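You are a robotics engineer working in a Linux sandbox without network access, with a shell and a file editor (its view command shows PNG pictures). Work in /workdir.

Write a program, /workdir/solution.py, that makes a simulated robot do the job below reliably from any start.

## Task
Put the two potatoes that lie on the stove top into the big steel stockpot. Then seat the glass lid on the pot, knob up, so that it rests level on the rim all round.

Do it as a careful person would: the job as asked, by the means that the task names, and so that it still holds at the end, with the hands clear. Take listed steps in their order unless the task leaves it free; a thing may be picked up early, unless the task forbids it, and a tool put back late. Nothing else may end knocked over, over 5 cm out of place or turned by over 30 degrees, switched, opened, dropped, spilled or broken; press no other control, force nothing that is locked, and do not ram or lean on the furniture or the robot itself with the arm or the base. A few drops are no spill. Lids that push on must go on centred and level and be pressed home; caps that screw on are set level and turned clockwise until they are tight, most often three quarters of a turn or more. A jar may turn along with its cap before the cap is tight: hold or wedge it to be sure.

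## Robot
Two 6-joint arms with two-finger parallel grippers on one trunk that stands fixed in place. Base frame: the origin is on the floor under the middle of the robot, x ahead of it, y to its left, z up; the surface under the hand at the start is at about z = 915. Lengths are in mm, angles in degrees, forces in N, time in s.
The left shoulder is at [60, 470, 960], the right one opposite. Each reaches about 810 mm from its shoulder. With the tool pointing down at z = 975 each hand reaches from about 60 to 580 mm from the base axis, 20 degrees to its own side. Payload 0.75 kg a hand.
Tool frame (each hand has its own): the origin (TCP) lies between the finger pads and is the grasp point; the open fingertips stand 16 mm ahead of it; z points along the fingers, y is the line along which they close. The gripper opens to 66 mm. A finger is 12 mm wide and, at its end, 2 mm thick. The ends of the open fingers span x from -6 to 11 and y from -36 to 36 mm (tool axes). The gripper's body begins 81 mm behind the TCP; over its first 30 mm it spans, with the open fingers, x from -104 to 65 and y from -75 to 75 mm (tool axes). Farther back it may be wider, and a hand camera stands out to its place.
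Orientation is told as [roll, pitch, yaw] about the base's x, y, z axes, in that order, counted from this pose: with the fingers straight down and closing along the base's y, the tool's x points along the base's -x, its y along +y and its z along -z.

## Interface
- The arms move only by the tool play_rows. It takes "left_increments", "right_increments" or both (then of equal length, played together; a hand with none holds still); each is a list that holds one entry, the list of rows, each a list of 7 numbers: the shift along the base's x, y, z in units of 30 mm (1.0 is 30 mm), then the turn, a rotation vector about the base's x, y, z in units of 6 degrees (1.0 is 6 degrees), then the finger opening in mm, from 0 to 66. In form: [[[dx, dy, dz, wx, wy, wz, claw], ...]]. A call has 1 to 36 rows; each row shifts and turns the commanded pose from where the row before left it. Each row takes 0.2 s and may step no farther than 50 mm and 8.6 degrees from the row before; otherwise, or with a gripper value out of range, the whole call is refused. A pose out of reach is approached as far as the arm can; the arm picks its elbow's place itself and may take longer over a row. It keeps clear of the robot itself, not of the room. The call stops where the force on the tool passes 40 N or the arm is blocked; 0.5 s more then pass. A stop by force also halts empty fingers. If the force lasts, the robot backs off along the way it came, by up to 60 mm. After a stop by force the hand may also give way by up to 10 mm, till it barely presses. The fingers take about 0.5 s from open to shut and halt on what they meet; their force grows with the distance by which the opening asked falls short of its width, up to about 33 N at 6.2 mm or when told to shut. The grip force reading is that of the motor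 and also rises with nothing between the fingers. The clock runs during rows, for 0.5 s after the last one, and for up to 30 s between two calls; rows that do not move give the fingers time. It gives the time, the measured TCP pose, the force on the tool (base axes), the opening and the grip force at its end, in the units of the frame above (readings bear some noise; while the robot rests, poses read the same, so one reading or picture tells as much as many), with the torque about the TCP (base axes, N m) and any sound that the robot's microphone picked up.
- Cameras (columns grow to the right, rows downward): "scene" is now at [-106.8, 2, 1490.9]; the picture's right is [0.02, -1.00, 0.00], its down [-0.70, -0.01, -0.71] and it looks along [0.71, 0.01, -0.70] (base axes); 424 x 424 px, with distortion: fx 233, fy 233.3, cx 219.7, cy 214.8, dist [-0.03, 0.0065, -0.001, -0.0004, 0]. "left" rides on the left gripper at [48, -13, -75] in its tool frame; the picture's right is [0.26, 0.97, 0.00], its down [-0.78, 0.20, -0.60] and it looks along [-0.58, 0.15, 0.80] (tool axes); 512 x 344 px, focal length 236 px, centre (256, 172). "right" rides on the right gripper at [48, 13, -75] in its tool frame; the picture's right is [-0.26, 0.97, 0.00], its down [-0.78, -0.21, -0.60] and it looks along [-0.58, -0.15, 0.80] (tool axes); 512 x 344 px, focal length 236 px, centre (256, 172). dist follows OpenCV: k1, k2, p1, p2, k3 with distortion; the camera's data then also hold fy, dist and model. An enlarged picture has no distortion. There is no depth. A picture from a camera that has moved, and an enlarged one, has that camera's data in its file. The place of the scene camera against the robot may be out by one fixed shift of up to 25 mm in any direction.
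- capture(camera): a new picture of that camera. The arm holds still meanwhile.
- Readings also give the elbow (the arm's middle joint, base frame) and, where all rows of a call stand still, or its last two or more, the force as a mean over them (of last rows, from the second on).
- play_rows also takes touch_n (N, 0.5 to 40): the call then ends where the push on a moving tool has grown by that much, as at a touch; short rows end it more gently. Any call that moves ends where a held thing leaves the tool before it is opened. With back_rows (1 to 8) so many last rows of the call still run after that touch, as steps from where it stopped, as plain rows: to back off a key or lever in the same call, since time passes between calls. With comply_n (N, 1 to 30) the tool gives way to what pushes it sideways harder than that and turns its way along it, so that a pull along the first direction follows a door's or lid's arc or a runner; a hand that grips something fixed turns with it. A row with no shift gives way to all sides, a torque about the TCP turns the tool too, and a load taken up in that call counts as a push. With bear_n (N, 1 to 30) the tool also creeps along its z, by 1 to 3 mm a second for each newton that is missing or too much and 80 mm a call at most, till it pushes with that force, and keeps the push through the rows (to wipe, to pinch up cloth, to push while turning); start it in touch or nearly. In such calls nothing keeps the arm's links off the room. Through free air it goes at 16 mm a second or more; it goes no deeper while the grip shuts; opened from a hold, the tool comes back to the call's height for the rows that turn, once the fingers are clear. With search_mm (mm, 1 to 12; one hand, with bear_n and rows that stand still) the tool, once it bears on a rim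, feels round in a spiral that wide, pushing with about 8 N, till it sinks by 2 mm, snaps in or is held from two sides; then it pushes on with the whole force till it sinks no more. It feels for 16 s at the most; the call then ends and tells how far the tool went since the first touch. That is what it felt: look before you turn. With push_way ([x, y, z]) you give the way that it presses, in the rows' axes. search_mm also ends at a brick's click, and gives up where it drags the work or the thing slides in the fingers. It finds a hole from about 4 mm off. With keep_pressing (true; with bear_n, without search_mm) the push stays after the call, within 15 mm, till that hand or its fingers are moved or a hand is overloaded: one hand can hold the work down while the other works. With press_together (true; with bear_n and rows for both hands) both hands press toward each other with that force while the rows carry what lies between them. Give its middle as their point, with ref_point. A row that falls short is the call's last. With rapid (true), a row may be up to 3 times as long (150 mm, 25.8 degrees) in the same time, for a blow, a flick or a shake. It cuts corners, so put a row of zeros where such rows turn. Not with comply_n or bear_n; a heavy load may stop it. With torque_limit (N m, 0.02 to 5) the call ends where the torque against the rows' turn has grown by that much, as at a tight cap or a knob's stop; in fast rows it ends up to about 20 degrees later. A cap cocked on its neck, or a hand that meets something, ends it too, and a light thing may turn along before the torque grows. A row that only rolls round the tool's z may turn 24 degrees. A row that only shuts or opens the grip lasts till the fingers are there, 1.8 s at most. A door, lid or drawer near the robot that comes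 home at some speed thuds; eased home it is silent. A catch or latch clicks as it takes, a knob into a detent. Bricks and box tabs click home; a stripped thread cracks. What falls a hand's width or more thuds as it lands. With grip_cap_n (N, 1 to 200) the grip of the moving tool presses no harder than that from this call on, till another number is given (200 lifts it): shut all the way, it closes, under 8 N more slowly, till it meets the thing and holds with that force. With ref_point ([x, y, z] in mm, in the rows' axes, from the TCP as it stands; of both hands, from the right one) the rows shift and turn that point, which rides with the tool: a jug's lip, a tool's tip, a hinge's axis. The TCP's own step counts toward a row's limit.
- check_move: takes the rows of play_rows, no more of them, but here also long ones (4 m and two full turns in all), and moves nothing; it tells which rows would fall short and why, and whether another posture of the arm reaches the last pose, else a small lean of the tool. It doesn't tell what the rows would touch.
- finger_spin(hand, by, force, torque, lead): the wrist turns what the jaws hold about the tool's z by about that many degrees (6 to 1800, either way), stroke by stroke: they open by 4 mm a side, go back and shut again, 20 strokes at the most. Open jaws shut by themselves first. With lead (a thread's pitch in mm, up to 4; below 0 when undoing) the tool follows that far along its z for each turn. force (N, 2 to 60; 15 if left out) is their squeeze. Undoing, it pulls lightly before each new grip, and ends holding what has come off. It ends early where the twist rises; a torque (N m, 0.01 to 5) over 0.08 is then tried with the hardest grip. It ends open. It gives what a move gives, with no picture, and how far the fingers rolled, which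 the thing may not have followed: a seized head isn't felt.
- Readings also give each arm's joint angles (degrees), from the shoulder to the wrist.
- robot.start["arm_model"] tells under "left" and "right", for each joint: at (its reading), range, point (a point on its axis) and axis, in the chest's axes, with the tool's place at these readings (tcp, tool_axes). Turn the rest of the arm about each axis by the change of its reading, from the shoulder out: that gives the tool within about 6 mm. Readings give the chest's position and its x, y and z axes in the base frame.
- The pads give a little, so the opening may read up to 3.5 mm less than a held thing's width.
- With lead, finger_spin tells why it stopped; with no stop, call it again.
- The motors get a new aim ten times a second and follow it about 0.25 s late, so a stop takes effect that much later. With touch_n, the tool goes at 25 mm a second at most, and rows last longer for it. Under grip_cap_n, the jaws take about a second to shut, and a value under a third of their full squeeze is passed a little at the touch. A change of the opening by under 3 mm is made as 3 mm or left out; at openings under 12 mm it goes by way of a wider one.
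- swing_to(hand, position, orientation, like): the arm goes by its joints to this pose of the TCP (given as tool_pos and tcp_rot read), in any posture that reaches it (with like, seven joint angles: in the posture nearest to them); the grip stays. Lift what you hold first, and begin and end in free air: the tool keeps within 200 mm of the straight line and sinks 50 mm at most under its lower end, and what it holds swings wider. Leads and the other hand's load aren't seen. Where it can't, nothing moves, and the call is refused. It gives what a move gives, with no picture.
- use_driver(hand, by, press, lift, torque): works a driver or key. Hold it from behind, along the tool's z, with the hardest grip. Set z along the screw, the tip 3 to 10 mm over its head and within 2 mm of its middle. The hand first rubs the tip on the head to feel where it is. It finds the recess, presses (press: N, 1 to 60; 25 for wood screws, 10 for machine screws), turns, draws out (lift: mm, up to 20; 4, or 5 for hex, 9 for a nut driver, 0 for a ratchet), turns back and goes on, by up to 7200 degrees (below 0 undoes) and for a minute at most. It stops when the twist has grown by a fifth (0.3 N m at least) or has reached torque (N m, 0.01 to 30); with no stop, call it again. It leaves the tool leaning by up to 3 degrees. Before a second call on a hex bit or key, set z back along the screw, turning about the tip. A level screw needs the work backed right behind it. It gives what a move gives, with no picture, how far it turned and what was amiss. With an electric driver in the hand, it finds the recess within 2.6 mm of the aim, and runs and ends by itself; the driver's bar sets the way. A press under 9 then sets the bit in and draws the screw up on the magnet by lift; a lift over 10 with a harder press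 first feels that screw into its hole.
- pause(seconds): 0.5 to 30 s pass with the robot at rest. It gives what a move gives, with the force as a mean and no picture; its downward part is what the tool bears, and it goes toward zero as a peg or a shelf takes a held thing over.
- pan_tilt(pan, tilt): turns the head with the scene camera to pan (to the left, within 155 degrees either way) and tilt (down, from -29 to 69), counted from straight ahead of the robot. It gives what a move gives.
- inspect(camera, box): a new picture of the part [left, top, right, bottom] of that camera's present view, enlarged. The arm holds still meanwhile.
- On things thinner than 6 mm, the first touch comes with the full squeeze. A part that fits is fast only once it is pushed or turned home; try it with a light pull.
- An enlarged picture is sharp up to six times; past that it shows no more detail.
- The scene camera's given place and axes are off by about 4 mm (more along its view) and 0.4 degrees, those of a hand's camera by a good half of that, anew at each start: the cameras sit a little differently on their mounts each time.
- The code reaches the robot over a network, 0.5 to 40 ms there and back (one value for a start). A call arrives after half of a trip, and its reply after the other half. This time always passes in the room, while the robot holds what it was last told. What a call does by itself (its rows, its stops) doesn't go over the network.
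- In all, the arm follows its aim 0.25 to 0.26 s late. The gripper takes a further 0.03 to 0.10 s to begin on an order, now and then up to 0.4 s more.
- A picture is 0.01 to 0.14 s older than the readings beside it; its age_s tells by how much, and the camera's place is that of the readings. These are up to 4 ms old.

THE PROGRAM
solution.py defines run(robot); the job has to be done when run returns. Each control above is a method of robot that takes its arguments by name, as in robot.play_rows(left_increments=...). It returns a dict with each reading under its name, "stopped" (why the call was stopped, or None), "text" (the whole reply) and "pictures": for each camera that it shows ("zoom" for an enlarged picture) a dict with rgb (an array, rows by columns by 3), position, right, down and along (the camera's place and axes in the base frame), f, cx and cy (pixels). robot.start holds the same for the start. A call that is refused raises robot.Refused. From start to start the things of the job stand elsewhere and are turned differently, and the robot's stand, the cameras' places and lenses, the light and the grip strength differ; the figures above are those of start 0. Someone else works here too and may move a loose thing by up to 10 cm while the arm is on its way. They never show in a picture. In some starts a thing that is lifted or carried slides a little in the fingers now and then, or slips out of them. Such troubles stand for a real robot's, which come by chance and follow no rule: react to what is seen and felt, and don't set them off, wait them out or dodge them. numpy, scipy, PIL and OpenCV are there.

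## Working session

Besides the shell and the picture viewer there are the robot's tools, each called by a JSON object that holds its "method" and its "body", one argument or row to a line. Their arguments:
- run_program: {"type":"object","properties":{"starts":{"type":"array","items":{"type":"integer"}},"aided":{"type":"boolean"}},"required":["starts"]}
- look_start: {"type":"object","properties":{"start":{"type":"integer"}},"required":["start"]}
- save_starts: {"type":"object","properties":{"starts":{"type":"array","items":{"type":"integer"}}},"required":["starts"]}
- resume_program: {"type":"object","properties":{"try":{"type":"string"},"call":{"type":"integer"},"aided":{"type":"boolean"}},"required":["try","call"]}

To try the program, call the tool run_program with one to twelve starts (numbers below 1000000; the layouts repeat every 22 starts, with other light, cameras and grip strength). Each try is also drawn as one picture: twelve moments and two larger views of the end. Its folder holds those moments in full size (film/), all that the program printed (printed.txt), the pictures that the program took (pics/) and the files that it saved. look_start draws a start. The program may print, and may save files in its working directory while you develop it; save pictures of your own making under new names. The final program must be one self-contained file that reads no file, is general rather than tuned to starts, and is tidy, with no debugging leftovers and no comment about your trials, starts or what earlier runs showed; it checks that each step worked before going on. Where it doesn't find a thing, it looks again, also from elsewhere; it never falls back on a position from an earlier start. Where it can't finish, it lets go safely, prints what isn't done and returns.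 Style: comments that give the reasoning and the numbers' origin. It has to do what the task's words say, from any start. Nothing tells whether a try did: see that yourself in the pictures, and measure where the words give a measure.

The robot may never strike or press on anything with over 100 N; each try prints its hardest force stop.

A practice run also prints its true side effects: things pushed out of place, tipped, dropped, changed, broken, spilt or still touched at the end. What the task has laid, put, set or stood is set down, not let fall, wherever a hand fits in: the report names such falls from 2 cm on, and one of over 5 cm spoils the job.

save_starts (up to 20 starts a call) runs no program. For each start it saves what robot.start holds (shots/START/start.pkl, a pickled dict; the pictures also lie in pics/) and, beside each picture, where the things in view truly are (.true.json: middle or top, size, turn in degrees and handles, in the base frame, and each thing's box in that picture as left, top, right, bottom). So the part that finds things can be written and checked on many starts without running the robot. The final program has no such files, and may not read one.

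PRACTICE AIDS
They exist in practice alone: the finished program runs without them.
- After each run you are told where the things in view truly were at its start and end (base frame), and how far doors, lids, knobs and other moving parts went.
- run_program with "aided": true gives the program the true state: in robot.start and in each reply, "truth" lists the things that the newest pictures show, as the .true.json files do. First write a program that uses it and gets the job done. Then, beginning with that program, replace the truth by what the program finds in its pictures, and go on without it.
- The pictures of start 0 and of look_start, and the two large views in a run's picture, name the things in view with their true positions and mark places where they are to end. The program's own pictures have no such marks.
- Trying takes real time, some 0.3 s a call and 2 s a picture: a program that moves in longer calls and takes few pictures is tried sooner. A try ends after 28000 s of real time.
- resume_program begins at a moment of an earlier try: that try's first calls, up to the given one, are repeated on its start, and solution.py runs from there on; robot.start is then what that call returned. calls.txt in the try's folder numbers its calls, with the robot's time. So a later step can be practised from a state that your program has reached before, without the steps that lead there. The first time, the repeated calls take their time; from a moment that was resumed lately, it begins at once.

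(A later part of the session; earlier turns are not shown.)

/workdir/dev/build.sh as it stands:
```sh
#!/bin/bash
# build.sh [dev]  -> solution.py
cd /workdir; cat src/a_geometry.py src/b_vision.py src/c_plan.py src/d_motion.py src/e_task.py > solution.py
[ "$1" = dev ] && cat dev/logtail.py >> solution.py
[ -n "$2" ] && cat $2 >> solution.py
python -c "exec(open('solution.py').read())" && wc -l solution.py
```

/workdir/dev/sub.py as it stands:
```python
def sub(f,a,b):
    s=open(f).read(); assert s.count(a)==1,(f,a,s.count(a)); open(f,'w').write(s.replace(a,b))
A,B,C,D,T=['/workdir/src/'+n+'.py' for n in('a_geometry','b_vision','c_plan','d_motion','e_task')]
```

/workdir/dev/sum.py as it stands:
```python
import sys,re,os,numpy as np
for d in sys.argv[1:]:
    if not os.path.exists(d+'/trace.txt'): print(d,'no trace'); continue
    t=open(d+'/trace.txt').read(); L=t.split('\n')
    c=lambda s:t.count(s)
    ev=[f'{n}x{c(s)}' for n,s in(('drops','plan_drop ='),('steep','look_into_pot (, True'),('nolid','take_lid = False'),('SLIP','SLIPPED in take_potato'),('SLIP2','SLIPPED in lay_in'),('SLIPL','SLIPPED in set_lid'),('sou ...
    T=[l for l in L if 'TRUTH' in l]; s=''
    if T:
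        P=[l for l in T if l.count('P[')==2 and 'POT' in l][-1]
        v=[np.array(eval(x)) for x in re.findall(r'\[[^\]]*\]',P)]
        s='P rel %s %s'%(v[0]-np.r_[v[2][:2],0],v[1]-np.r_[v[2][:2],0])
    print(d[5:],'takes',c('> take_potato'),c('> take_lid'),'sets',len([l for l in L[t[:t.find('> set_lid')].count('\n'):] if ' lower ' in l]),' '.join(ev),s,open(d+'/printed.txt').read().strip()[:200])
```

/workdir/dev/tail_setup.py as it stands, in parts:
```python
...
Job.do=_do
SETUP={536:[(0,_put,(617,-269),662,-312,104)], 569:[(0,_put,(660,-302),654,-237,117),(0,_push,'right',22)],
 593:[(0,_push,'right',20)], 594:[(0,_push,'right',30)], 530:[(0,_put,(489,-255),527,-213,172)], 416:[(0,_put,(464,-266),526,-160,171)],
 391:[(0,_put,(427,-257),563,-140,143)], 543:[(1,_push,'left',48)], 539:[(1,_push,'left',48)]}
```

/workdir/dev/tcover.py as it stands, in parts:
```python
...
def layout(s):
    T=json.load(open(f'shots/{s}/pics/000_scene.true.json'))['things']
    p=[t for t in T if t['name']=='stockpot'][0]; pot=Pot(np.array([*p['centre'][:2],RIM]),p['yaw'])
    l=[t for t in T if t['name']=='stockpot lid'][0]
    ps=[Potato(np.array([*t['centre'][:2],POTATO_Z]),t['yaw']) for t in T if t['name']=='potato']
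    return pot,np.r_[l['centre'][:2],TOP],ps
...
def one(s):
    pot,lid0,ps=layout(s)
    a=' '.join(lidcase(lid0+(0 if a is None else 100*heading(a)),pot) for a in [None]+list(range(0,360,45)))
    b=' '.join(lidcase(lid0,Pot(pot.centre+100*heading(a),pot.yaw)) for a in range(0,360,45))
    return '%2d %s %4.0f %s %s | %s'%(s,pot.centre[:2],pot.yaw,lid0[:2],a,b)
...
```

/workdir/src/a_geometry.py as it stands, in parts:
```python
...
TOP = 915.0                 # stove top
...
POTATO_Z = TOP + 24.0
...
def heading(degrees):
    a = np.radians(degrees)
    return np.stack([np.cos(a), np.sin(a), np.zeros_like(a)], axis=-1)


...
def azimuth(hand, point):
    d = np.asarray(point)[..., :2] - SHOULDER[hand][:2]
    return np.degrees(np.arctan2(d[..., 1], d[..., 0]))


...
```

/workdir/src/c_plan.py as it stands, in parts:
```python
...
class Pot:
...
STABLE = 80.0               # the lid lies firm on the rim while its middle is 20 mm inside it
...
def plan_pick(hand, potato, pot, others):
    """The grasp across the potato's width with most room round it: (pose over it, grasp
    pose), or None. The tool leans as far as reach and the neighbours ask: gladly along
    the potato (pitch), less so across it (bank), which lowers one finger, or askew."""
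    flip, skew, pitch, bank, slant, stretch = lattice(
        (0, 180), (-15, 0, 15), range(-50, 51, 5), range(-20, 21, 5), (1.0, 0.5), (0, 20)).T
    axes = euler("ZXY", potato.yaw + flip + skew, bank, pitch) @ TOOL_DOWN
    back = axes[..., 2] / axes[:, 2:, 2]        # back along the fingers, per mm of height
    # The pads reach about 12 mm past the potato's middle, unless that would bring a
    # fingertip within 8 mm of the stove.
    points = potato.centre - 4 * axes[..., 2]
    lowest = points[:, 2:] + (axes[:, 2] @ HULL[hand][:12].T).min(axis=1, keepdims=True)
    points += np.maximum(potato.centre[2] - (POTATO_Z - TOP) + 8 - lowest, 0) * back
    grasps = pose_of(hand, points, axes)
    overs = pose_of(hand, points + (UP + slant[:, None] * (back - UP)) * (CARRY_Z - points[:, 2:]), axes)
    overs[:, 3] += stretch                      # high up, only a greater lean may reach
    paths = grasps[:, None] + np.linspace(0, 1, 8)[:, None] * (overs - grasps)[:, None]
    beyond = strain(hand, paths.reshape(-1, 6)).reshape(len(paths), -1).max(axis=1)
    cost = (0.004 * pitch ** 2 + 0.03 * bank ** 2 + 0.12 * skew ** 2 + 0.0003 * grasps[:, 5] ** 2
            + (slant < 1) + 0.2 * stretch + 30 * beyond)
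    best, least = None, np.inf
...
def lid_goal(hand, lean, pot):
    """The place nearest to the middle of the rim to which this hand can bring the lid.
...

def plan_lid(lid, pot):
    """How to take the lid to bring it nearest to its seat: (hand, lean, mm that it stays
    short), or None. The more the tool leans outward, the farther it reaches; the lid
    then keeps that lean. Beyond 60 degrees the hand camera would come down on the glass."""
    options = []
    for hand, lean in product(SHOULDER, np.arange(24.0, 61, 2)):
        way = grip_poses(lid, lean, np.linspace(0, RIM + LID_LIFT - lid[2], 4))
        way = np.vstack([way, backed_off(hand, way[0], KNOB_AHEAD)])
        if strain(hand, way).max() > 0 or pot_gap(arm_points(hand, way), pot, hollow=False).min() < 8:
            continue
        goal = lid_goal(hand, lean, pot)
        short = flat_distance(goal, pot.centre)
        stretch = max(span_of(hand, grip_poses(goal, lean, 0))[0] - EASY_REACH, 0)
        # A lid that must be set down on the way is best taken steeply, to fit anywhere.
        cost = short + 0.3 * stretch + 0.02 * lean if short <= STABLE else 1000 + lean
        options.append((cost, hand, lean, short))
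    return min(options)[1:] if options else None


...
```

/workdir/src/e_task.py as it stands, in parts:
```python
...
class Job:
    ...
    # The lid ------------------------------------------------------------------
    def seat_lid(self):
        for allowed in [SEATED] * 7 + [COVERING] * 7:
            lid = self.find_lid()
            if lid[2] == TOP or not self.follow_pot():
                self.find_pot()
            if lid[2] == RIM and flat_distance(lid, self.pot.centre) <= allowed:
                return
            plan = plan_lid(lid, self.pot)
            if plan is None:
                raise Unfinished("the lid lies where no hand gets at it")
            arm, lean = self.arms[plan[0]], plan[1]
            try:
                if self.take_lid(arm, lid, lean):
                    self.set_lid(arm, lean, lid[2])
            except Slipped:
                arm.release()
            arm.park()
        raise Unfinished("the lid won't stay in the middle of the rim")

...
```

```bash
cd /workdir && grep -v -E "fit_level|fit_pot" runs/022_start10/trace.txt | awk '/SETUP DONE/{f=1} f' | awk '/take_potato/{n++} n>=3' | cut -c1-170 | sed 's/LID\[.*//' | head -56
```

```text
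  69   80.9 > take_potato (, right, Potato([ 662. -314.  939.] 88 0.78))
  69   80.9  plan_pick = ([ 615.  -360.2 1110.    37.6   11.6   79.3], [ 659.  -317.   950.    18.2   10.6   76.2])
  70   86.9  reach r [ 615.  -360.2 1110.    37.6   11.6   79.3] -> True off [-0.3 -3.   1.5] op 66.1
  71   86.9  potatoes_in = (Potato([ 661.5 -314.   939. ] 99 0.86))
  72   86.9  potatoes_in = (Potato([ 664.4 -311.5  932.1] 100 0.68))
  72   86.9  align (, [ 2.9  2.5 -6.9])= None
  72   86.9  plan_pick = ([ 600.8 -323.3 1110.    39.9   -1.6   85.3], [ 660.4 -312.3  943.4   19.9   -1.5   85.8])
  74   89.4  reach r [ 600.8 -323.3 1110.    39.9   -1.6   85.3] -> True off [-1.9  0.1  2.7] op 66.1
  78   93.5  reach r [ 630.6 -317.8 1026.7   29.9   -1.6   85.6] -> False off [-0.4  1.8  4.5] op 66.1
  79   93.5  potatoes_in = (Potato([ 666.9 -313.9  934.2] 98 0.85))
  80   94.8  reach r [ 648.5 -317.3  985.    24.7   -1.4   85.9] -> True off [ 0.8 -0.1 -1. ] op 66.1
  81   94.8  potatoes_in = (Potato([ 667.1 -315.3  937.1] 98 0.89))
  82   96.4  reach r [ 663.1 -316.1  948.4   20.    -1.3   86.2] -> True off [-1.   0.5  1.5] op 66.1
  83   96.4  potatoes_in = (Potato([ 668.  -315.6  937.5] 96 0.87))
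  84   97.8  grip True 47.9
  84   97.8  align (, [ 2.7 -3.8  5. ])= None
  85   99.7  [stopped] stopped in row 5 (right hand): the held thing left the tool; the comma
  85   99.7  SLIPPED in reach
  85   99.7  SLIPPED in take_potato
  86  101.4 release = None
  86  101.4 > count_potatoes (, 1)
  86  101.4  > look_into_pot (, False)
  87  107.8   reach r [ 459.  -119.7 1125.    22.     0.     0. ] -> True off [ 1.3 -1.3 -1.5] op 66.1
  88  107.8       TRUTH P[598, -49, 944] P[668, -316, 936] POT[536, -44, 978] 
  88  107.8   potatoes_in = (Potato([595.6 -58.1 944.5] 38 0.76))
  88  107.8  look_into_pot = (Potato([595.6 -58.1 944.5] 38 0.76))
  89  110.7 reach r [ 250. -400. 1170.    0.    0.    0.] -> True off [ 5.   1.3 -3.2] op 66.1
  89  110.7 > find_pot ()
  91  110.7 > find_potatoes ()
  92  110.7  potatoes_in = (Potato([ 668.5 -317.   939. ] 86 0.78), Potato([713.5  12.5 939. ] 148 0.52))
  92  110.7 plan_pick = ([ 617.8 -377.6 1110.    38.8   16.2   78.8], [ 665.1 -321.1  950.5   20.    14.7   74.3])
  92  110.7 > take_potato (, right, Potato([ 668.5 -317.   939. ] 86 0.78))
  92  110.7  plan_pick = ([ 617.8 -377.6 1110.    38.8   16.2   78.8], [ 665.1 -321.1  950.5   20.    14.7   74.3])
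  93  117.1  reach r [ 617.8 -377.6 1110.    38.8   16.2   78.8] -> True off [-1.4 -0.2 -0.9] op 66.1
  94  117.1  potatoes_in = (Potato([ 669.  -317.5  939. ] 94 0.85))
  95  117.1  potatoes_in = (Potato([ 666.5 -311.9  931.4] 98 0.67))
  95  117.1  align (, [-2.5  5.6 -7.6])= None
  95  117.1  plan_pick = ([ 602.  -320.4 1110.    39.8   -2.8   82.1], [ 662.4 -312.4  942.8   19.8   -2.5   82.8])
  97  120.0  reach r [ 602.  -320.4 1110.    39.8   -2.8   82.1] -> True off [-2.   0.1  3. ] op 66.1
 100  123.4  reach r [ 632.2 -316.4 1026.4   29.8   -2.6   82.5] -> True off [-0.6  0.2 -0.3] op 66.1
 101  123.4  potatoes_in = (Potato([ 668.1 -316.4  933.9] 93 0.85))
 102  124.8  reach r [ 649.6 -318.8  984.8   24.7   -2.4   83.1] -> True off [ 0.  -0.7 -1.1] op 66.1
 103  124.8  potatoes_in = (Potato([ 668.5 -317.1  936.4] 93 0.91))
 104  126.4  reach r [ 664.4 -317.6  947.8   19.9   -2.3   83.3] -> True off [-0.5 -1.2  0. ] op 66.1
 105  126.4  potatoes_in = (Potato([ 668.1 -318.4  938.4] 94 0.87))
 106  127.8  grip True 49.3
 106  127.8  align (, [ 2.  -5.2  5. ])= None
 107  130.7  reach r [ 603.7 -326.9 1110.    39.8   -2.3   82.8] -> True off [ 0.   0.5 -1.7] op 47.9
 107  130.7 take_potato = ..
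 107  130.7 > lay_in_pot (, right, ..)
 107  130.7  plan_drop = ([ 563.6  -14.4 1108.2   54.1   24.3   45.1], [554.3   9.5 966.5  40.2  24.3  45.1])
 111  138.2  reach r [ 563.6  -14.4 1108.2   54.1   24.3   45.1] -> True off [0.1 0.3 2.3] op 47.9
 111  138.2  > follow_pot ()
 112  138.2       TRUTH P[598, -49, 944] P[574, 1, 1105] POT[536, -44, 978] 
 112  138.2  follow_pot = True
 113  139.6  lower r [ 561.2   -8.4 1072.8   50.7   24.3   45.1] -> False off [ 2.6 -2.2  6.7] op 47.9
```

```bash
cd /workdir && python - <<'E'
import glob,re,collections
import numpy as np
R=collections.defaultdict(list)
for f in sorted(glob.glob('runs/01[2-7]_*/trace.txt')+glob.glob('runs/02[12]_*/trace.txt')):
    s=int(re.search(r'start(\d+)',f).group(1)); L=open(f).read().split('\n'); g=None
    for i,l in enumerate(L):
        m=re.search(r'grip True ([\d.]+)',l)
        if m and float(m.group(1))>44:
            ops=[float(m.group(1))]
            for k in L[i+1:]:
                if 'release' in k: break
                ops+=[float(x) for x in re.findall(r' op ([\d.]+)',k)]
            R[s%22].append('%.0f>%.0f'%(ops[0],min(ops)))
for k in sorted(R): print(k,' '.join(R[k]))
E
```

```text
0 50>50 55>55 49>49 55>55
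1 52>52 55>55 52>52 55>55 52>52 55>55 52>52 55>55
2 52>52 55>54
3 51>51 55>55 51>51 55>55 52>52 55>55 51>51 55>55
4 51>51 54>53 50>50 54>54
5 50>49 53>53 50>48 55>54 52>52 55>54
6 49>49 55>54 51>50 55>55 52>52 55>55 55>55 50>44 54>54
7 52>52 55>55
8 51>51 55>55 50>50 54>54 51>51 55>55
9 51>51 54>54 52>52 55>55 52>52 55>55
10 51>51 55>55 52>52 55>55 55>55 51>51 48>48 49>47
11 53>53 55>55 54>54 54>54 53>53 54>54 53>52 54>52
12 52>51 55>55 52>52 55>55 52>52 55>54 54>54 51>51 54>54
13 51>51 54>54 51>50 52>52 51>51 53>51 52>52 55>55 51>51 54>54
14 52>52 55>55 52>50 55>55 51>50 55>54 52>52 55>55
15 50>50 54>54 50>50 55>55 49>48 54>52 50>50 54>54 50>50 54>54
16 52>52 54>53 51>51 55>55 52>52 55>54
17 52>51 55>55 52>52 55>54 52>52 55>55 52>52 55>55 52>52 55>55 55>55 52>52 55>55
18 51>51 54>54 52>49 54>54 52>52 54>54 52>50 55>54
19 52>52 54>54 52>52 54>53 50>46 55>55
20 51>50 55>54 52>52 54>54 52>52 54>54 52>52 54>54 51>51 55>55 49>49 55>54
21 52>52 55>55 52>52 55>55 52>51 54>53 52>52 55>55 52>52 49>49 55>55
```

```bash
cd /workdir && python - <<'E'
exec(open('dev/sub.py').read())
sub(C,"fingertip within 8 mm of the stove","fingertip within 5 mm of the stove")
sub(C,"(POTATO_Z - TOP) + 8 - lowest","(POTATO_Z - TOP) + 5 - lowest")
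sub(C,"""    then keeps that lean. Beyond 60 degrees the hand camera would come down on the glass.\"\"\"""","""    then keeps that lean. The hand camera clears the lid by 24 mm at 60 degrees and by
    12 mm at 67, so the last degrees are used only where reach asks for them.\"\"\"""")
sub(C,"np.arange(24.0, 61, 2)","np.arange(25.0, 68, 2)")
sub(C,"""        # A lid that must be set down on the way is best taken steeply, to fit anywhere.
        cost = short + 0.3 * stretch + 0.02 * lean if short <= STABLE else 1000 + lean
        options.append((cost, hand, lean, short))
""","""        cost = 2 * short + 0.3 * stretch + 0.02 * lean + 1.2 * max(lean - 60, 0)
        # A lid that must be set down on the way is best taken steeply, to fit anywhere.
        options.append((cost if short <= STABLE else 1000 + lean, hand, lean, short))
""")
sub(C,"np.arange(25.0, 68, 2)","np.arange(24.0, 69, 2)")
sub(C,"12 mm at 67","10 mm at 68")
E
cat > dev/tlid2.py <<'E'
exec(open('dev/tcover.py').read().split("def one(s)")[0])
old={}; exec(open('dev/src_021/a_geometry.py').read()+open('dev/src_021/b_vision.py').read()+open('dev/src_021/c_plan.py').read(),old)
def chain(f,lid,pot):
    o=[]
    for k in range(3):
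        p=f(lid,pot)
        if p is None: o.append('None'); break
        o.append('%s%.0f/%.0f'%(p[0][0],p[1],p[2]))
        if p[2]==0 or p[2]>80: break
        lid=lid_goal(p[0],p[1],pot)
    return ' '.join(o)
for s in range(22):
    pot,lid,ps=layout(s); o=[]
    for d in(0,15,30,45):
        q=Pot(pot.centre+d*heading(azimuth('right',pot.centre)),pot.yaw); o.append(chain(plan_lid,lid,q))
    print('%2d'%s,'%-18s'%chain(old['plan_lid'],lid,pot),'||',' | '.join('%-16s'%x for x in o))
E
python dev/tlid2.py
```

```text
 0 l48/0              || l48/0            | l48/0            | l48/0            | l48/0           
 1 l48/76 r60/0       || l48/76 r60/0     | l48/78 r60/0     | l24/178          | l24/182         
 2 l50/30 r30/0       || l50/30 r30/0     | l50/28 r34/0     | l50/26 r38/0     | l50/24 r40/0    
 3 l50/74 r60/0       || l50/74 r60/0     | l50/76 r60/0     | l50/80 r62/0     | l24/188         
 4 l48/30 r24/0       || l48/30 r24/0     | l48/26 r24/0     | l48/22 r24/0     | l48/16 r24/0    
 5 l46/76 r28/0       || l46/76 r28/0     | l46/76 r32/0     | l46/76 r36/0     | l46/76 r40/0    
 6 l52/54 r60/0       || l52/54 r60/0     | l52/56 r60/0     | l52/56 r60/0     | l52/58 r64/0    
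 7 l48/40 r42/0       || l48/40 r42/0     | l48/40 r46/0     | l48/40 r50/0     | l48/38 r54/0    
 8 l50/72 r46/0       || l50/72 r46/0     | l50/72 r50/0     | l50/72 r54/0     | l50/72 r58/0    
 9 l46/40 r32/0       || l46/40 r32/0     | l46/38 r36/0     | l46/36 r40/0     | l46/36 r42/0    
10 l54/34 r50/0       || l54/34 r50/0     | l54/34 r54/0     | l54/36 r58/0     | l54/36 r60/0    
11 l48/26 r44/0       || l48/26 r44/0     | l48/26 r48/0     | l48/26 r52/0     | l48/26 r56/0    
12 l48/42 r52/0       || l48/42 r52/0     | l48/42 r56/0     | l48/42 r60/0     | l48/24 l60/0    
13 l54/64 r46/0       || l54/64 r46/0     | l54/66 r50/0     | l54/66 r54/0     | l54/68 r58/0    
14 l54/68 r44/0       || l54/68 r44/0     | l54/68 r48/0     | l54/70 r52/0     | l54/72 r56/0    
15 l48/0              || l48/0            | l48/0            | l46/0            | l46/0           
16 l50/42 r54/0       || l50/42 r54/0     | l50/42 r58/0     | l50/42 r60/0     | l50/26 l60/0    
17 l36/0              || l36/0            | l34/0            | l34/0            | l32/0           
18 l48/0              || l48/0            | l48/0            | l48/0            | l48/0           
19 l48/16 r32/0       || l48/16 r32/0     | l48/14 r34/0     | l48/12 r38/0     | l48/10 r42/0    
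20 l46/0              || l46/0            | l46/0            | l44/0            | l44/0           
21 l44/0              || l44/0            | l42/0            | l42/0            | l40/0           
```

```bash
cd /workdir && python - <<'E'
s=open('dev/tail_setup.py').read(); s=s[:s.index('SETUP={')]
s+="""SETUP={536:[(0,_put,(617,-269),662,-312,104)], 569:[(0,_put,(660,-302),654,-237,117),(0,_push,'right',22)],
 593:[(0,_push,'right',20),(1,_push,'right',18)], 594:[(0,_push,'right',30)], 416:[(0,_put,(464,-266),526,-160,171)], 447:[(0,_put,(619,-228),600,-195,143)]}
"""
open('dev/tail_setup.py','w').write(s)
E
dev/build.sh dev dev/tail_setup.py
```

```text
1430 solution.py
```

{"method": "run_program", "body": {
  "starts": [10,6,1,3,21,15],
  "aided": true
}}

```text
start 10: the program ran to its end; ended at 216 s after 198 calls; force stops 0; side effects: none; picture: runs/023_start10/film.png
truly, at the start (base frame, mm): potato middle [617.0, -269.0, 936.0], turned 39.0 degrees; stockpot middle [536.0, -45.0, 978.0], turned -173.0 degrees; potato middle [501.0, -295.0, 939.0], turned 83.0 degrees; stockpot lid middle [627.0, 261.0, 940.0], turned 89.0 degrees; oven mitt middle [630.0, -465.0, 943.0]
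truly, at the end (base frame, mm): stockpot middle [539.0, -39.0, 978.0], turned -174.0 degrees; stockpot lid middle [539.0, -39.0, 1065.0], turned 60.0 degrees; oven mitt middle [630.0, -465.0, 943.0]
truly, parts that move: vent fan button slides from 0 (shut) to 3 (open) mm: -0 at the start, -0 to -0 on the way, -0 at the end; cooktop light button slides from 0 (shut) to 3 (open) mm: -0 at the start, -0 to -0 on the way, -0 at the end; front right burner knob turns from 0 (shut) to 270 (open) degrees: 0 at the start, 0 to 0 on the way, 0 at the end; back right burner knob turns from 0 (shut) to 270 (open) degrees: 0 at the start, 0 to 0 on the way, 0 at the end; oven knob turns from 0 (shut) to 300 (open) degrees: 0 at the start, 0 to 0 on the way, 0 at the end; oven door turns from 0 (shut) to 88 (open) degrees: -0 at the start, -0 to -0 on the way, -0 at the end; front left burner knob turns from 0 (shut) to 270 (open) degrees: 0 at the start, 0 to 0 on the way, 0 at the end; back left burner knob turns from 0 (shut) to 270 (open) degrees: 0 at the start, 0 to 0 on the way, 0 at the end

start 6: the program ran to its end; ended at 674 s after 638 calls; force stops 72, the hardest at 40 N; side effects: none; picture: runs/023_start6/film.png
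truly, at the start (base frame, mm): potato middle [660.0, -302.0, 936.0], turned 47.0 degrees; stockpot middle [569.0, -30.0, 978.0], turned 90.0 degrees; potato middle [485.0, -268.0, 939.0], turned 150.0 degrees; stockpot lid middle [570.0, 266.0, 940.0], turned 104.0 degrees; oven mitt middle [630.0, -465.0, 943.0]
truly, at the end (base frame, mm): stockpot middle [588.0, -6.0, 978.0], turned 88.0 degrees; stockpot lid middle [585.0, -6.0, 1065.0], turned 82.0 degrees; oven mitt middle [630.0, -465.0, 943.0]
truly, parts that move: vent fan button slides from 0 (shut) to 3 (open) mm: -0 at the start, -0 to -0 on the way, -0 at the end; cooktop light button slides from 0 (shut) to 3 (open) mm: -0 at the start, -0 to -0 on the way, -0 at the end; front right burner knob turns from 0 (shut) to 270 (open) degrees: 0 at the start, 0 to 0 on the way, 0 at the end; microwave stop button slides from 0 (shut) to 3 (open) mm: -0 at the start, -0 to -0 on the way, -0 at the end; back right burner knob turns from 0 (shut) to 270 (open) degrees: 0 at the start, 0 to 0 on the way, 0 at the end; microwave start button slides from 0 (shut) to 3 (open) mm: -0 at the start, -0 to -0 on the way, -0 at the end; oven knob turns from 0 (shut) to 300 (open) degrees: 0 at the start, 0 to 0 on the way, 0 at the end; oven door turns from 0 (shut) to 88 (open) degrees: -0 at the start, -0 to -0 on the way, -0 at the end

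start 1: the program ran to its end; ended at 251 s after 215 calls; force stops 18, the hardest at 40 N; side effects: none; picture: runs/023_start1/film.png
truly, at the start (base frame, mm): potato middle [590.0, -261.0, 936.0], turned -98.0 degrees; stockpot middle [593.0, -43.0, 978.0], turned -1.0 degrees; potato middle [377.0, -157.0, 939.0], turned -151.0 degrees; stockpot lid middle [458.0, 262.0, 940.0], turned 153.0 degrees; oven mitt middle [530.0, -465.0, 943.0]; vent fan button middle [587.0, -315.0, 1432.0], slid to -0.0 (shut 0.0, open 3.0); utensil unit top drawer middle [550.0, 579.0, 805.0], slid to 0.0 (shut 0.0, open 400.0)
truly, at the end (base frame, mm): stockpot middle [629.0, -20.0, 978.0], turned 1.0 degrees; stockpot lid middle [630.0, -20.0, 1065.0], turned 111.0 degrees; oven mitt middle [530.0, -465.0, 943.0]; vent fan button middle [587.0, -315.0, 1432.0], slid to -0.0 (shut 0.0, open 3.0)
truly, parts that move: vent fan button slides from 0 (shut) to 3 (open) mm: -0 at the start, -0 to -0 on the way, -0 at the end; utensil unit top drawer slides from 0 (shut) to 400 (open) mm: 0 at the start, 0 to 0 on the way, 0 at the end; cooktop light button slides from 0 (shut) to 3 (open) mm: -0 at the start, -0 to -0 on the way, -0 at the end; oven knob turns from 0 (shut) to 300 (open) degrees: 0 at the start, 0 to 0 on the way, 0 at the end; back right burner knob turns from 0 (shut) to 270 (open) degrees: 0 at the start, 0 to 0 on the way, 0 at the end; microwave start button slides from 0 (shut) to 3 (open) mm: -0 at the start, -0 to -0 on the way, -0 at the end; front right burner knob turns from 0 (shut) to 270 (open) degrees: 0 at the start, 0 to 0 on the way, 0 at the end; oven door turns from 0 (shut) to 88 (open) degrees: -0 at the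 start, -0 to -0 on the way, -0 at the end

start 3: the program ran to its end; ended at 208 s after 187 calls; force stops 6, the hardest at 40 N; side effects: none; picture: runs/023_start3/film.png
truly, at the start (base frame, mm): potato middle [412.0, -304.0, 936.0], turned -103.0 degrees; stockpot middle [594.0, -50.0, 978.0], turned 176.0 degrees; potato middle [305.0, -229.0, 939.0], turned -120.0 degrees; stockpot lid middle [524.0, 208.0, 940.0], turned -172.0 degrees; cooktop light button middle [537.0, -303.0, 1432.0], slid to -0.0 (shut 0.0, open 3.0); vent fan button middle [537.0, -365.0, 1432.0], slid to -0.0 (shut 0.0, open 3.0); microwave start button middle [537.0, -303.0, 1497.0], slid to -0.0 (shut 0.0, open 3.0); microwave stop button middle [537.0, -365.0, 1497.0], slid to -0.0 (shut 0.0, open 3.0); utensil unit top drawer middle [500.0, 529.0, 805.0], slid to 0.0 (shut 0.0, open 400.0)
truly, at the end (base frame, mm): stockpot middle [613.0, -38.0, 978.0], turned 180.0 degrees; stockpot lid middle [613.0, -37.0, 1065.0], turned 172.0 degrees; oven mitt middle [480.0, -515.0, 943.0]; vent fan button middle [537.0, -365.0, 1432.0], slid to -0.0 (shut 0.0, open 3.0); cooktop light button middle [537.0, -303.0, 1432.0], slid to -0.0 (shut 0.0, open 3.0); microwave stop button middle [537.0, -365.0, 1497.0], slid to -0.0 (shut 0.0, open 3.0); microwave start button middle [537.0, -303.0, 1497.0], slid to -0.0 (shut 0.0, open 3.0); utensil unit top drawer middle [500.0, 529.0, 805.0], slid to 0.0 (shut 0.0, open 400.0)
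truly, parts that move: cooktop light button slides from 0 (shut) to 3 (open) mm: -0 at the start, -0 to -0 on the way, -0 at the end; vent fan button slides from 0 (shut) to 3 (open) mm: -0 at the start, -0 to -0 on the way, -0 at the end; microwave start button slides from 0 (shut) to 3 (open) mm: -0 at the start, -0 to -0 on the way, -0 at the end; microwave stop button slides from 0 (shut) to 3 (open) mm: -0 at the start, -0 to -0 on the way, -0 at the end; utensil unit top drawer slides from 0 (shut) to 400 (open) mm: 0 at the start, 0 to 0 on the way, 0 at the end; oven knob turns from 0 (shut) to 300 (open) degrees: 0 at the start, 0 to 0 on the way, 0 at the end; back right burner knob turns from 0 (shut) to 270 (open) degrees: 0 at the start, 0 to 0 on the way, 0 at the end; front right burner knob turns from 0 (shut) to 270 (open) degrees: 0 at the start, 0 to 0 on the way, 0 at the end

start 21: the program ran to its end; ended at 192 s after 159 calls; force stops 0; side effects: none; picture: runs/023_start21/film.png
truly, at the start (base frame, mm): potato middle [573.0, -104.0, 936.0], turned 85.0 degrees; stockpot middle [416.0, -30.0, 978.0], turned 90.0 degrees; potato middle [464.0, -266.0, 939.0], turned 132.0 degrees; stockpot lid middle [397.0, 242.0, 940.0], turned -178.0 degrees; oven mitt middle [530.0, -465.0, 943.0]; vent fan button middle [587.0, -315.0, 1432.0], slid to -0.0 (shut 0.0, open 3.0); utensil unit top drawer middle [550.0, 579.0, 805.0], slid to 0.0 (shut 0.0, open 400.0)
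truly, at the end (base frame, mm): stockpot middle [415.0, -30.0, 978.0], turned 90.0 degrees; stockpot lid middle [415.0, -30.0, 1065.0], turned 163.0 degrees; oven mitt middle [530.0, -465.0, 943.0]; vent fan button middle [587.0, -315.0, 1432.0], slid to -0.0 (shut 0.0, open 3.0)
truly, parts that move: vent fan button slides from 0 (shut) to 3 (open) mm: -0 at the start, -0 to -0 on the way, -0 at the end; utensil unit top drawer slides from 0 (shut) to 400 (open) mm: 0 at the start, 0 to 0 on the way, 0 at the end; cooktop light button slides from 0 (shut) to 3 (open) mm: -0 at the start, -0 to -0 on the way, -0 at the end; front right burner knob turns from 0 (shut) to 270 (open) degrees: 0 at the start, 0 to 0 on the way, 0 at the end; back right burner knob turns from 0 (shut) to 270 (open) degrees: 0 at the start, 0 to 0 on the way, 0 at the end; oven knob turns from 0 (shut) to 300 (open) degrees: 0 at the start, 0 to 0 on the way, 0 at the end; oven door turns from 0 (shut) to 88 (open) degrees: -0 at the start, -0 to -0 on the way, -0 at the end; back left burner knob turns from 0 (shut) to 270 (open) degrees: 0 at the start, 0 to 0 on the way, 0 at the end

start 15: the program ran to its end; ended at 189 s after 172 calls; force stops 0; side effects: none; picture: runs/023_start15/film.png
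truly, at the start (base frame, mm): potato middle [619.0, -228.0, 936.0], turned -2.0 degrees; stockpot middle [447.0, -29.0, 978.0], turned 159.0 degrees; potato middle [423.0, -272.0, 939.0], turned 59.0 degrees; stockpot lid middle [525.0, 279.0, 940.0], turned 93.0 degrees; oven mitt middle [480.0, -465.0, 943.0]; vent fan button middle [537.0, -315.0, 1432.0], slid to -0.0 (shut 0.0, open 3.0); utensil unit top drawer middle [500.0, 579.0, 805.0], slid to 0.0 (shut 0.0, open 400.0); cooktop light button middle [537.0, -253.0, 1432.0], slid to -0.0 (shut 0.0, open 3.0); microwave stop button middle [537.0, -315.0, 1497.0], slid to -0.0 (shut 0.0, open 3.0)
truly, at the end (base frame, mm): stockpot middle [447.0, -29.0, 978.0], turned 159.0 degrees; stockpot lid middle [446.0, -29.0, 1065.0], turned 63.0 degrees; oven mitt middle [480.0, -465.0, 943.0]; vent fan button middle [537.0, -315.0, 1432.0], slid to -0.0 (shut 0.0, open 3.0); cooktop light button middle [537.0, -253.0, 1432.0], slid to -0.0 (shut 0.0, open 3.0); microwave stop button middle [537.0, -315.0, 1497.0], slid to -0.0 (shut 0.0, open 3.0)
truly, parts that move: vent fan button slides from 0 (shut) to 3 (open) mm: -0 at the start, -0 to -0 on the way, -0 at the end; utensil unit top drawer slides from 0 (shut) to 400 (open) mm: 0 at the start, 0 to 0 on the way, 0 at the end; cooktop light button slides from 0 (shut) to 3 (open) mm: -0 at the start, -0 to -0 on the way, -0 at the end; microwave stop button slides from 0 (shut) to 3 (open) mm: -0 at the start, -0 to -0 on the way, -0 at the end; back right burner knob turns from 0 (shut) to 270 (open) degrees: 0 at the start, 0 to 0 on the way, 0 at the end; front right burner knob turns from 0 (shut) to 270 (open) degrees: 0 at the start, 0 to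 0 on the way, 0 at the end; oven knob turns from 0 (shut) to 300 (open) degrees: 0 at the start, 0 to 0 on the way, 0 at the end; microwave start button slides from 0 (shut) to 3 (open) mm: -0 at the start, -0 to -0 on the way, -0 at the end
```

```bash
cd /workdir; python dev/sum.py runs/023_* | cut -c1-200; grep -h "grip True [45][0-9]" runs/023_start{10,21,15,6}/trace.txt | awk '{printf $NF" "}'; echo; awk '/> find_lid/{f=1} f' runs/023_start6/trace.txt | grep -E "plan_lid|take_lid = F|TRUTH|align|relay|release|put_back" | sed 's/P\[[^]]*\] //g' | awk '/TRUTH/{t=$0;next} /release/{print t;next} {print}' | cut -c1-110 | head -60
```

```text
023_start1 takes 2 3 sets 3 dropsx2 stopx18 handonx1 putbackx1 P rel [ 65  30 944] [  4  28 940] 
023_start10 takes 3 2 sets 3 dropsx2 putbackx1 P rel [ 54  -4 944] [ 18  57 942] 
023_start15 takes 3 1 sets 2 dropsx2 putbackx1 P rel [-16  57 945] [ 53  13 941] 
023_start21 takes 3 2 sets 1 dropsx2 nolidx1 putbackx1 P rel [ 59 -12 945] [ -1  34 941] 
023_start3 takes 2 2 sets 4 dropsx2 stopx6 P rel [ 64  16 944] [ 21  67 945] 
023_start6 takes 3 13 sets 13 dropsx2 SLIPLx1 stopx73 putbackx1 P rel [ 64   4 944] [ 19  45 940] 
55.6 51.4 49.7 40.9 52.2 49.7 55.1 54.0 50.2 53.5 55.2 49.7 55.9 40.0 40.3 40.0 
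 138  171.3 plan_lid = (left, 52.00, 60.00)
 148  183.0  align (, [-10.8  -5.4  37.7])= None

 158  192.8 plan_lid = (left, 52.00, 56.00)
 169  205.8  align (, [-0.3 -0.6 37.6])= None
 182  220.7      TRUTH POT[588, -7, 978] LID[546, 27, 1065]
 189  229.6 plan_lid = (right, 60.00, 0.00)
 201  242.4  align (, [ 0.7 15.4 51.2])= None
 224  263.1      TRUTH POT[588, -7, 978] LID[575, -18, 1065]
 231  271.9 plan_lid = (left, 62.00, 0.00)
 243  285.0  align (, [ -2.1 -12.   36.8])= None
 255  294.3      TRUTH POT[588, -7, 978] LID[576, 5, 1065]
 263  304.5 plan_lid = (right, 60.00, 0.00)
 286  323.8  align (, [ 2.9 12.5 50.9])= None
 307  342.9      TRUTH POT[588, -6, 978] LID[577, -20, 1065]
 314  351.6 plan_lid = (left, 62.00, 0.00)
 324  363.5  align (, [ -0.8 -13.1  36.9])= None
 336  373.8      TRUTH POT[588, -6, 978] LID[570, 10, 1065]
 344  384.3 plan_lid = (right, 60.00, 0.00)
 362  400.6  align (, [ 1.1 12.8 50.7])= None
 388  423.7      TRUTH POT[588, -6, 978] LID[574, -18, 1065]
 395  432.6 plan_lid = (left, 62.00, 0.00)
 406  445.2  align (, [ -2.2 -12.6  36.9])= None
 418  454.1      TRUTH POT[588, -6, 978] LID[573, 8, 1065]
 426  464.1 plan_lid = (right, 60.00, 0.00)
 438  476.5  align (, [ 2.1 12.8 50.8])= None
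 455  491.5      TRUTH POT[588, -6, 978] LID[574, -19, 1065]
 463  501.1 plan_lid = (left, 62.00, 0.00)
 483  520.1  align (, [ -0.2 -11.6  36.8])= None
 493  527.4      TRUTH POT[588, -7, 978] LID[575, 7, 1065]
 502  538.5 plan_lid = (right, 60.00, 0.00)
 513  550.5  align (, [-1.1 10.7 51.3])= None
 532  566.8      TRUTH POT[588, -7, 978] LID[574, -19, 1065]
 539  575.8 plan_lid = (left, 62.00, 0.00)
 559  594.8  align (, [ -0.3 -11.6  36.4])= None
 569  603.2      TRUTH POT[588, -7, 978] LID[570, 12, 1065]
 577  613.6 plan_lid = (right, 60.00, 0.00)
 592  628.0  align (, [-0.2 10.7 51.3])= None
 635  666.2      TRUTH POT[588, -6, 978] LID[585, -6, 1065]
```

```bash
cd /workdir && python - <<'E'
exec(open('dev/sub.py').read())
sub(C,"def plan_lid(lid, pot):","def plan_lid(lid, pot, favoured=None):")
sub(C,"""so the last degrees are used only where reach asks for them.\"\"\"""","""so the last degrees are used only where reach asks for them. The favoured
    hand is chosen if it reaches the seat at all.\"\"\"""")
sub(C,"""+ 1.2 * max(lean - 60, 0)
""","""+ 1.2 * max(lean - 60, 0)
        cost -= 100 * (hand == favoured and short == 0)
""")
sub(T,"""    def seat_lid(self):
""","""    def seat_lid(self):
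        finisher = None     # the arms' errors differ, so the hand that began to centre it goes on
""")
sub(T,"plan = plan_lid(lid, self.pot)\n            if plan is None:\n                raise","plan = plan_lid(lid, self.pot, finisher)\n            if plan is None:\n                raise")
sub(T,"""            arm, lean = self.arms[plan[0]], plan[1]
""","""            hand, lean, short = plan
            arm, finisher = self.arms[hand], None if short else hand
""")
E
sed -n '/^def plan_lid/,/^def free_spot/p' src/c_plan.py; dev/build.sh dev dev/tail_setup.py
```

```text
def plan_lid(lid, pot, favoured=None):
    """How to take the lid to bring it nearest to its seat: (hand, lean, mm that it stays
    short), or None. The more the tool leans outward, the farther it reaches; the lid
    then keeps that lean. The hand camera clears the lid by 24 mm at 60 degrees and by
    10 mm at 68, so the last degrees are used only where reach asks for them. The favoured
    hand is chosen if it reaches the seat at all."""
    options = []
    for hand, lean in product(SHOULDER, np.arange(24.0, 69, 2)):
        way = grip_poses(lid, lean, np.linspace(0, RIM + LID_LIFT - lid[2], 4))
        way = np.vstack([way, backed_off(hand, way[0], KNOB_AHEAD)])
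        if strain(hand, way).max() > 0 or pot_gap(arm_points(hand, way), pot, hollow=False).min() < 8:
            continue
        goal = lid_goal(hand, lean, pot)
        short = flat_distance(goal, pot.centre)
        stretch = max(span_of(hand, grip_poses(goal, lean, 0))[0] - EASY_REACH, 0)
        cost = 2 * short + 0.3 * stretch + 0.02 * lean + 1.2 * max(lean - 60, 0)
        cost -= 100 * (hand == favoured and short == 0)
        # A lid that must be set down on the way is best taken steeply, to fit anywhere.
        options.append((cost if short <= STABLE else 1000 + lean, hand, lean, short))
    return min(options)[1:] if options else None


def free_spot(near, radius, pot, suits):
1434 solution.py
```

{"method": "run_program", "body": {
  "starts": [6,28],
  "aided": true
}}

```text
start 6: the program ran to its end; ended at 288 s after 251 calls; force stops 18, the hardest at 40 N; side effects: none; picture: runs/024_start6/film.png
truly, at the start (base frame, mm): potato middle [660.0, -302.0, 936.0], turned 47.0 degrees; stockpot middle [569.0, -30.0, 978.0], turned 90.0 degrees; potato middle [485.0, -268.0, 939.0], turned 150.0 degrees; stockpot lid middle [570.0, 266.0, 940.0], turned 104.0 degrees; oven mitt middle [630.0, -465.0, 943.0]
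truly, at the end (base frame, mm): stockpot middle [586.0, -6.0, 978.0], turned 88.0 degrees; stockpot lid middle [585.0, -7.0, 1065.0], turned 78.0 degrees; oven mitt middle [630.0, -465.0, 943.0]
truly, parts that move: vent fan button slides from 0 (shut) to 3 (open) mm: -0 at the start, -0 to -0 on the way, -0 at the end; cooktop light button slides from 0 (shut) to 3 (open) mm: -0 at the start, -0 to -0 on the way, -0 at the end; front right burner knob turns from 0 (shut) to 270 (open) degrees: 0 at the start, 0 to 0 on the way, 0 at the end; microwave stop button slides from 0 (shut) to 3 (open) mm: -0 at the start, -0 to -0 on the way, -0 at the end; back right burner knob turns from 0 (shut) to 270 (open) degrees: 0 at the start, 0 to 0 on the way, 0 at the end; microwave start button slides from 0 (shut) to 3 (open) mm: -0 at the start, -0 to -0 on the way, -0 at the end; oven knob turns from 0 (shut) to 300 (open) degrees: 0 at the start, 0 to 0 on the way, 0 at the end; oven door turns from 0 (shut) to 88 (open) degrees: -0 at the start, -0 to -0 on the way, -0 at the end

start 28: the program ran to its end; ended at 241 s after 204 calls; force stops 14, the hardest at 40 N; side effects: none; picture: runs/024_start28/film.png
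truly, at the start (base frame, mm): potato middle [660.0, -302.0, 936.0], turned 47.0 degrees; stockpot middle [569.0, -30.0, 978.0], turned 90.0 degrees; potato middle [485.0, -268.0, 939.0], turned 150.0 degrees; stockpot lid middle [570.0, 266.0, 940.0], turned 104.0 degrees; oven mitt middle [630.0, -465.0, 943.0]
truly, at the end (base frame, mm): stockpot middle [582.0, -11.0, 978.0], turned 88.0 degrees; stockpot lid middle [581.0, -11.0, 1065.0], turned 76.0 degrees; oven mitt middle [630.0, -465.0, 943.0]
truly, parts that move: vent fan button slides from 0 (shut) to 3 (open) mm: -0 at the start, -0 to -0 on the way, -0 at the end; cooktop light button slides from 0 (shut) to 3 (open) mm: -0 at the start, -0 to -0 on the way, -0 at the end; front right burner knob turns from 0 (shut) to 270 (open) degrees: 0 at the start, 0 to 0 on the way, 0 at the end; back right burner knob turns from 0 (shut) to 270 (open) degrees: 0 at the start, 0 to 0 on the way, 0 at the end; microwave stop button slides from 0 (shut) to 3 (open) mm: -0 at the start, -0 to -0 on the way, -0 at the end; microwave start button slides from 0 (shut) to 3 (open) mm: -0 at the start, -0 to -0 on the way, -0 at the end; oven knob turns from 0 (shut) to 300 (open) degrees: 0 at the start, 0 to 0 on the way, 0 at the end; oven door turns from 0 (shut) to 88 (open) degrees: -0 at the start, -0 to -0 on the way, -0 at the end
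```

```bash
cd /workdir; dev/build.sh && sed -n '/^CARRY_Z/,/^def plan_drop/p;/    def lay_in_pot/,/    def put_back/p;/    def seat_lid/,/    def take_lid/p' solution.py; grep -n -i -E "start|trial|run[s ]|debug|truth|pickle|open\(" solution.py | cut -c1-140 | grep -v -E "start\b.*(moves|climb|for start|path)" | head -30
```

```text
1350 solution.py
CARRY_Z = RIM + 70.0        # TCP height at which a held potato clears the rim by over 25 mm
LID_LIFT = 30.0             # of the carried lid over the rim; the arm may sag by 15 mm
STABLE = 80.0               # the lid lies firm on the rim while its middle is 20 mm inside it
KNOB_AHEAD = 85.0           # from there the knob is in view, and out of the fingers' way


def plan_pick(hand, potato, pot, others):
    """The grasp across the potato's width with most room round it: (pose over it, grasp
    pose), or None. The tool leans as far as reach and the neighbours ask: gladly along
    the potato (pitch), less so across it (bank), which lowers one finger, or askew."""
    flip, skew, pitch, bank, slant, stretch = lattice(
        (0, 180), (-15, 0, 15), range(-50, 51, 5), range(-20, 21, 5), (1.0, 0.5), (0, 20)).T
    axes = euler("ZXY", potato.yaw + flip + skew, bank, pitch) @ TOOL_DOWN
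    back = axes[..., 2] / axes[:, 2:, 2]        # back along the fingers, per mm of height
    # The pads reach about 12 mm past the potato's middle, unless that would bring a
    # fingertip within 5 mm of the stove.
    points = potato.centre - 4 * axes[..., 2]
    lowest = points[:, 2:] + (axes[:, 2] @ HULL[hand][:12].T).min(axis=1, keepdims=True)
    points += np.maximum(potato.centre[2] - (POTATO_Z - TOP) + 5 - lowest, 0) * back
    grasps = pose_of(hand, points, axes)
    overs = pose_of(hand, points + (UP + slant[:, None] * (back - UP)) * (CARRY_Z - points[:, 2:]), axes)
    overs[:, 3] += stretch                      # high up, only a greater lean may reach
    paths = grasps[:, None] + np.linspace(0, 1, 8)[:, None] * (overs - grasps)[:, None]
    beyond = strain(hand, paths.reshape(-1, 6)).reshape(len(paths), -1).max(axis=1)
    cost = (0.004 * pitch ** 2 + 0.03 * bank ** 2 + 0.12 * skew ** 2 + 0.0003 * grasps[:, 5] ** 2
            + (slant < 1) + 0.2 * stretch + 30 * beyond)
    best, least = None, np.inf
    for i in np.argsort(cost):
        if cost[i] < least and beyond[i] < 3 and abs(overs[i, 5] - grasps[i, 5]) < 90:
            body = arm_points(hand, paths[i])
            # A potato only rolls when brushed, so the hand may come closer to it than to the pot.
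            gap = min([pot_gap(body, pot, hollow=False).min(),
                       *(potato_gap(body, other).min() + 12 for other in others)])
            if gap > 3 and cost[i] + 1.5 * crowding(gap, 35) < least:
                best, least = (overs[i], grasps[i]), cost[i] + 1.5 * crowding(gap, 35)
    return best


def plan_drop(hand, load, pot, inside):
    def lay_in_pot(self, arm, load):
        """Lower the held potato to the pot's floor and let it go there."""
        hand, nudge, shunned, plan = arm.hand, np.zeros(3), list(self.inside), None
        for attempt in range(6):
            planned = self.pot.centre
            pot = Pot(planned + nudge, self.pot.yaw)
            better = plan_drop(hand, load, pot, shunned)
            plan = better or plan
            if plan is None:
                break
            high, low = plan
            arm.reach(high, 2.5, step=18)
            if not self.follow_pot():
                arm.park()
                self.find_pot()
            if flat_distance(self.pot.centre, planned) > 5:
                plan = None
                continue

            # The way ends a little under the floor, so that the potato meets it.
            end = low - np.r_[(placed(hand, low, load)[:, 2].min() - POT_FLOOR + 12) * UP, 0, 0, 0]
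            way = [low + share * (high - low) for share in (0.75, 0.5, 0.25, 0.0)]
            if not any(arm.lower(pose, within=12) for pose in way):
                arm.lower(end)
            held = placed(hand, arm.pose, load)
            # The arm reads its height some 8 mm amiss; a last resort allows for a short roll.
            laid = held[:, 2].min() - POT_FLOOR < (14 if better and attempt < 4 else 26)
            if laid:
                arm.release()
                self.inside.append(Potato.lying(held))
            elif self.inside and held[:, 2].min() < POT_FLOOR + 2 * POTATO[2] + 8:
                # It has met the other potato, which so reaches farther this way than thought.
                other = self.inside[0]
                shunned.append(Potato((other.centre + Potato.lying(held).centre) / 2, other.yaw))
            else:
                # It has met the rim, most likely where it was to pass nearest.
                points = np.vstack([arm_points(hand, arm.pose), held])
                touch = points[np.argmin(pot_gap(points, pot, hollow=True))]
                nudge += 10 * unit((pot.centre - touch) * [1, 1, 0])
            for pose in (*way[::-1], high):
                if pose[2] > arm.point[2] + 10:
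                    arm.reach(pose, 5, step=14, tries=2)
            if laid:
                return
        self.put_back(arm)

    def put_back(self, arm):
    def seat_lid(self):
        finisher = None     # the arms' errors differ, so the hand that began to centre it goes on
        for allowed in [SEATED] * 7 + [COVERING] * 7:
            lid = self.find_lid()
            if lid[2] == TOP or not self.follow_pot():
                self.find_pot()
            if lid[2] == RIM and flat_distance(lid, self.pot.centre) <= allowed:
                return
            plan = plan_lid(lid, self.pot, finisher)
            if plan is None:
                raise Unfinished("the lid lies where no hand gets at it")
            hand, lean, short = plan
            arm, finisher = self.arms[hand], None if short else hand
            try:
                if self.take_lid(arm, lid, lean):
                    self.set_lid(arm, lean, lid[2])
            except Slipped:
                arm.release()
            arm.park()
        raise Unfinished("the lid won't stay in the middle of the rim")

    def take_lid(self, arm, lid, lean):
266:def climb(score, start, steps, halvings):
278:    return start, float(scores[best])
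307:        run = np.r_[0, np.cumsum(np.linalg.norm(np.diff(flat(closed), axis=0), axis=1))]
387:    starts = places[peaks(places, rating(view, outline, 2.0)(places), 3 * step, 3)]
415:    fits = [climb(rating(view, POT_RIM, 0.8), start, 1.5 * sight_steps(view, start, POT_R), 4)
416:            for start in sighted_places(view, ring(103.3, -0.5, 45), POT_R, guess, 40, 40)]
440:    for start in sighted_places(view, knob_outline(view.eye - guess, 3.0), KNOB_R, guess, within, 0.7 * within):
441:        pose = np.r_[start, 0, 0]
463:    fits = [climb(rating(view, outline, 0.8), start, 3 * np.eye(3)[:2], 2)
464:            for start in places[peaks(places, scores, 30, 2 * count)]]
763:        self.reading = robot.start
834:        start, before = self.pose, self.joints
835:        change = pose - start
836:        swing = abs(azimuth(self.hand, pose) - azimuth(self.hand, start)) + np.linalg.norm(change[3:])
839:        path = start + ease[:, None] * change
945:        return View(self.robot.start["pictures"]["scene"], self.shift)
```

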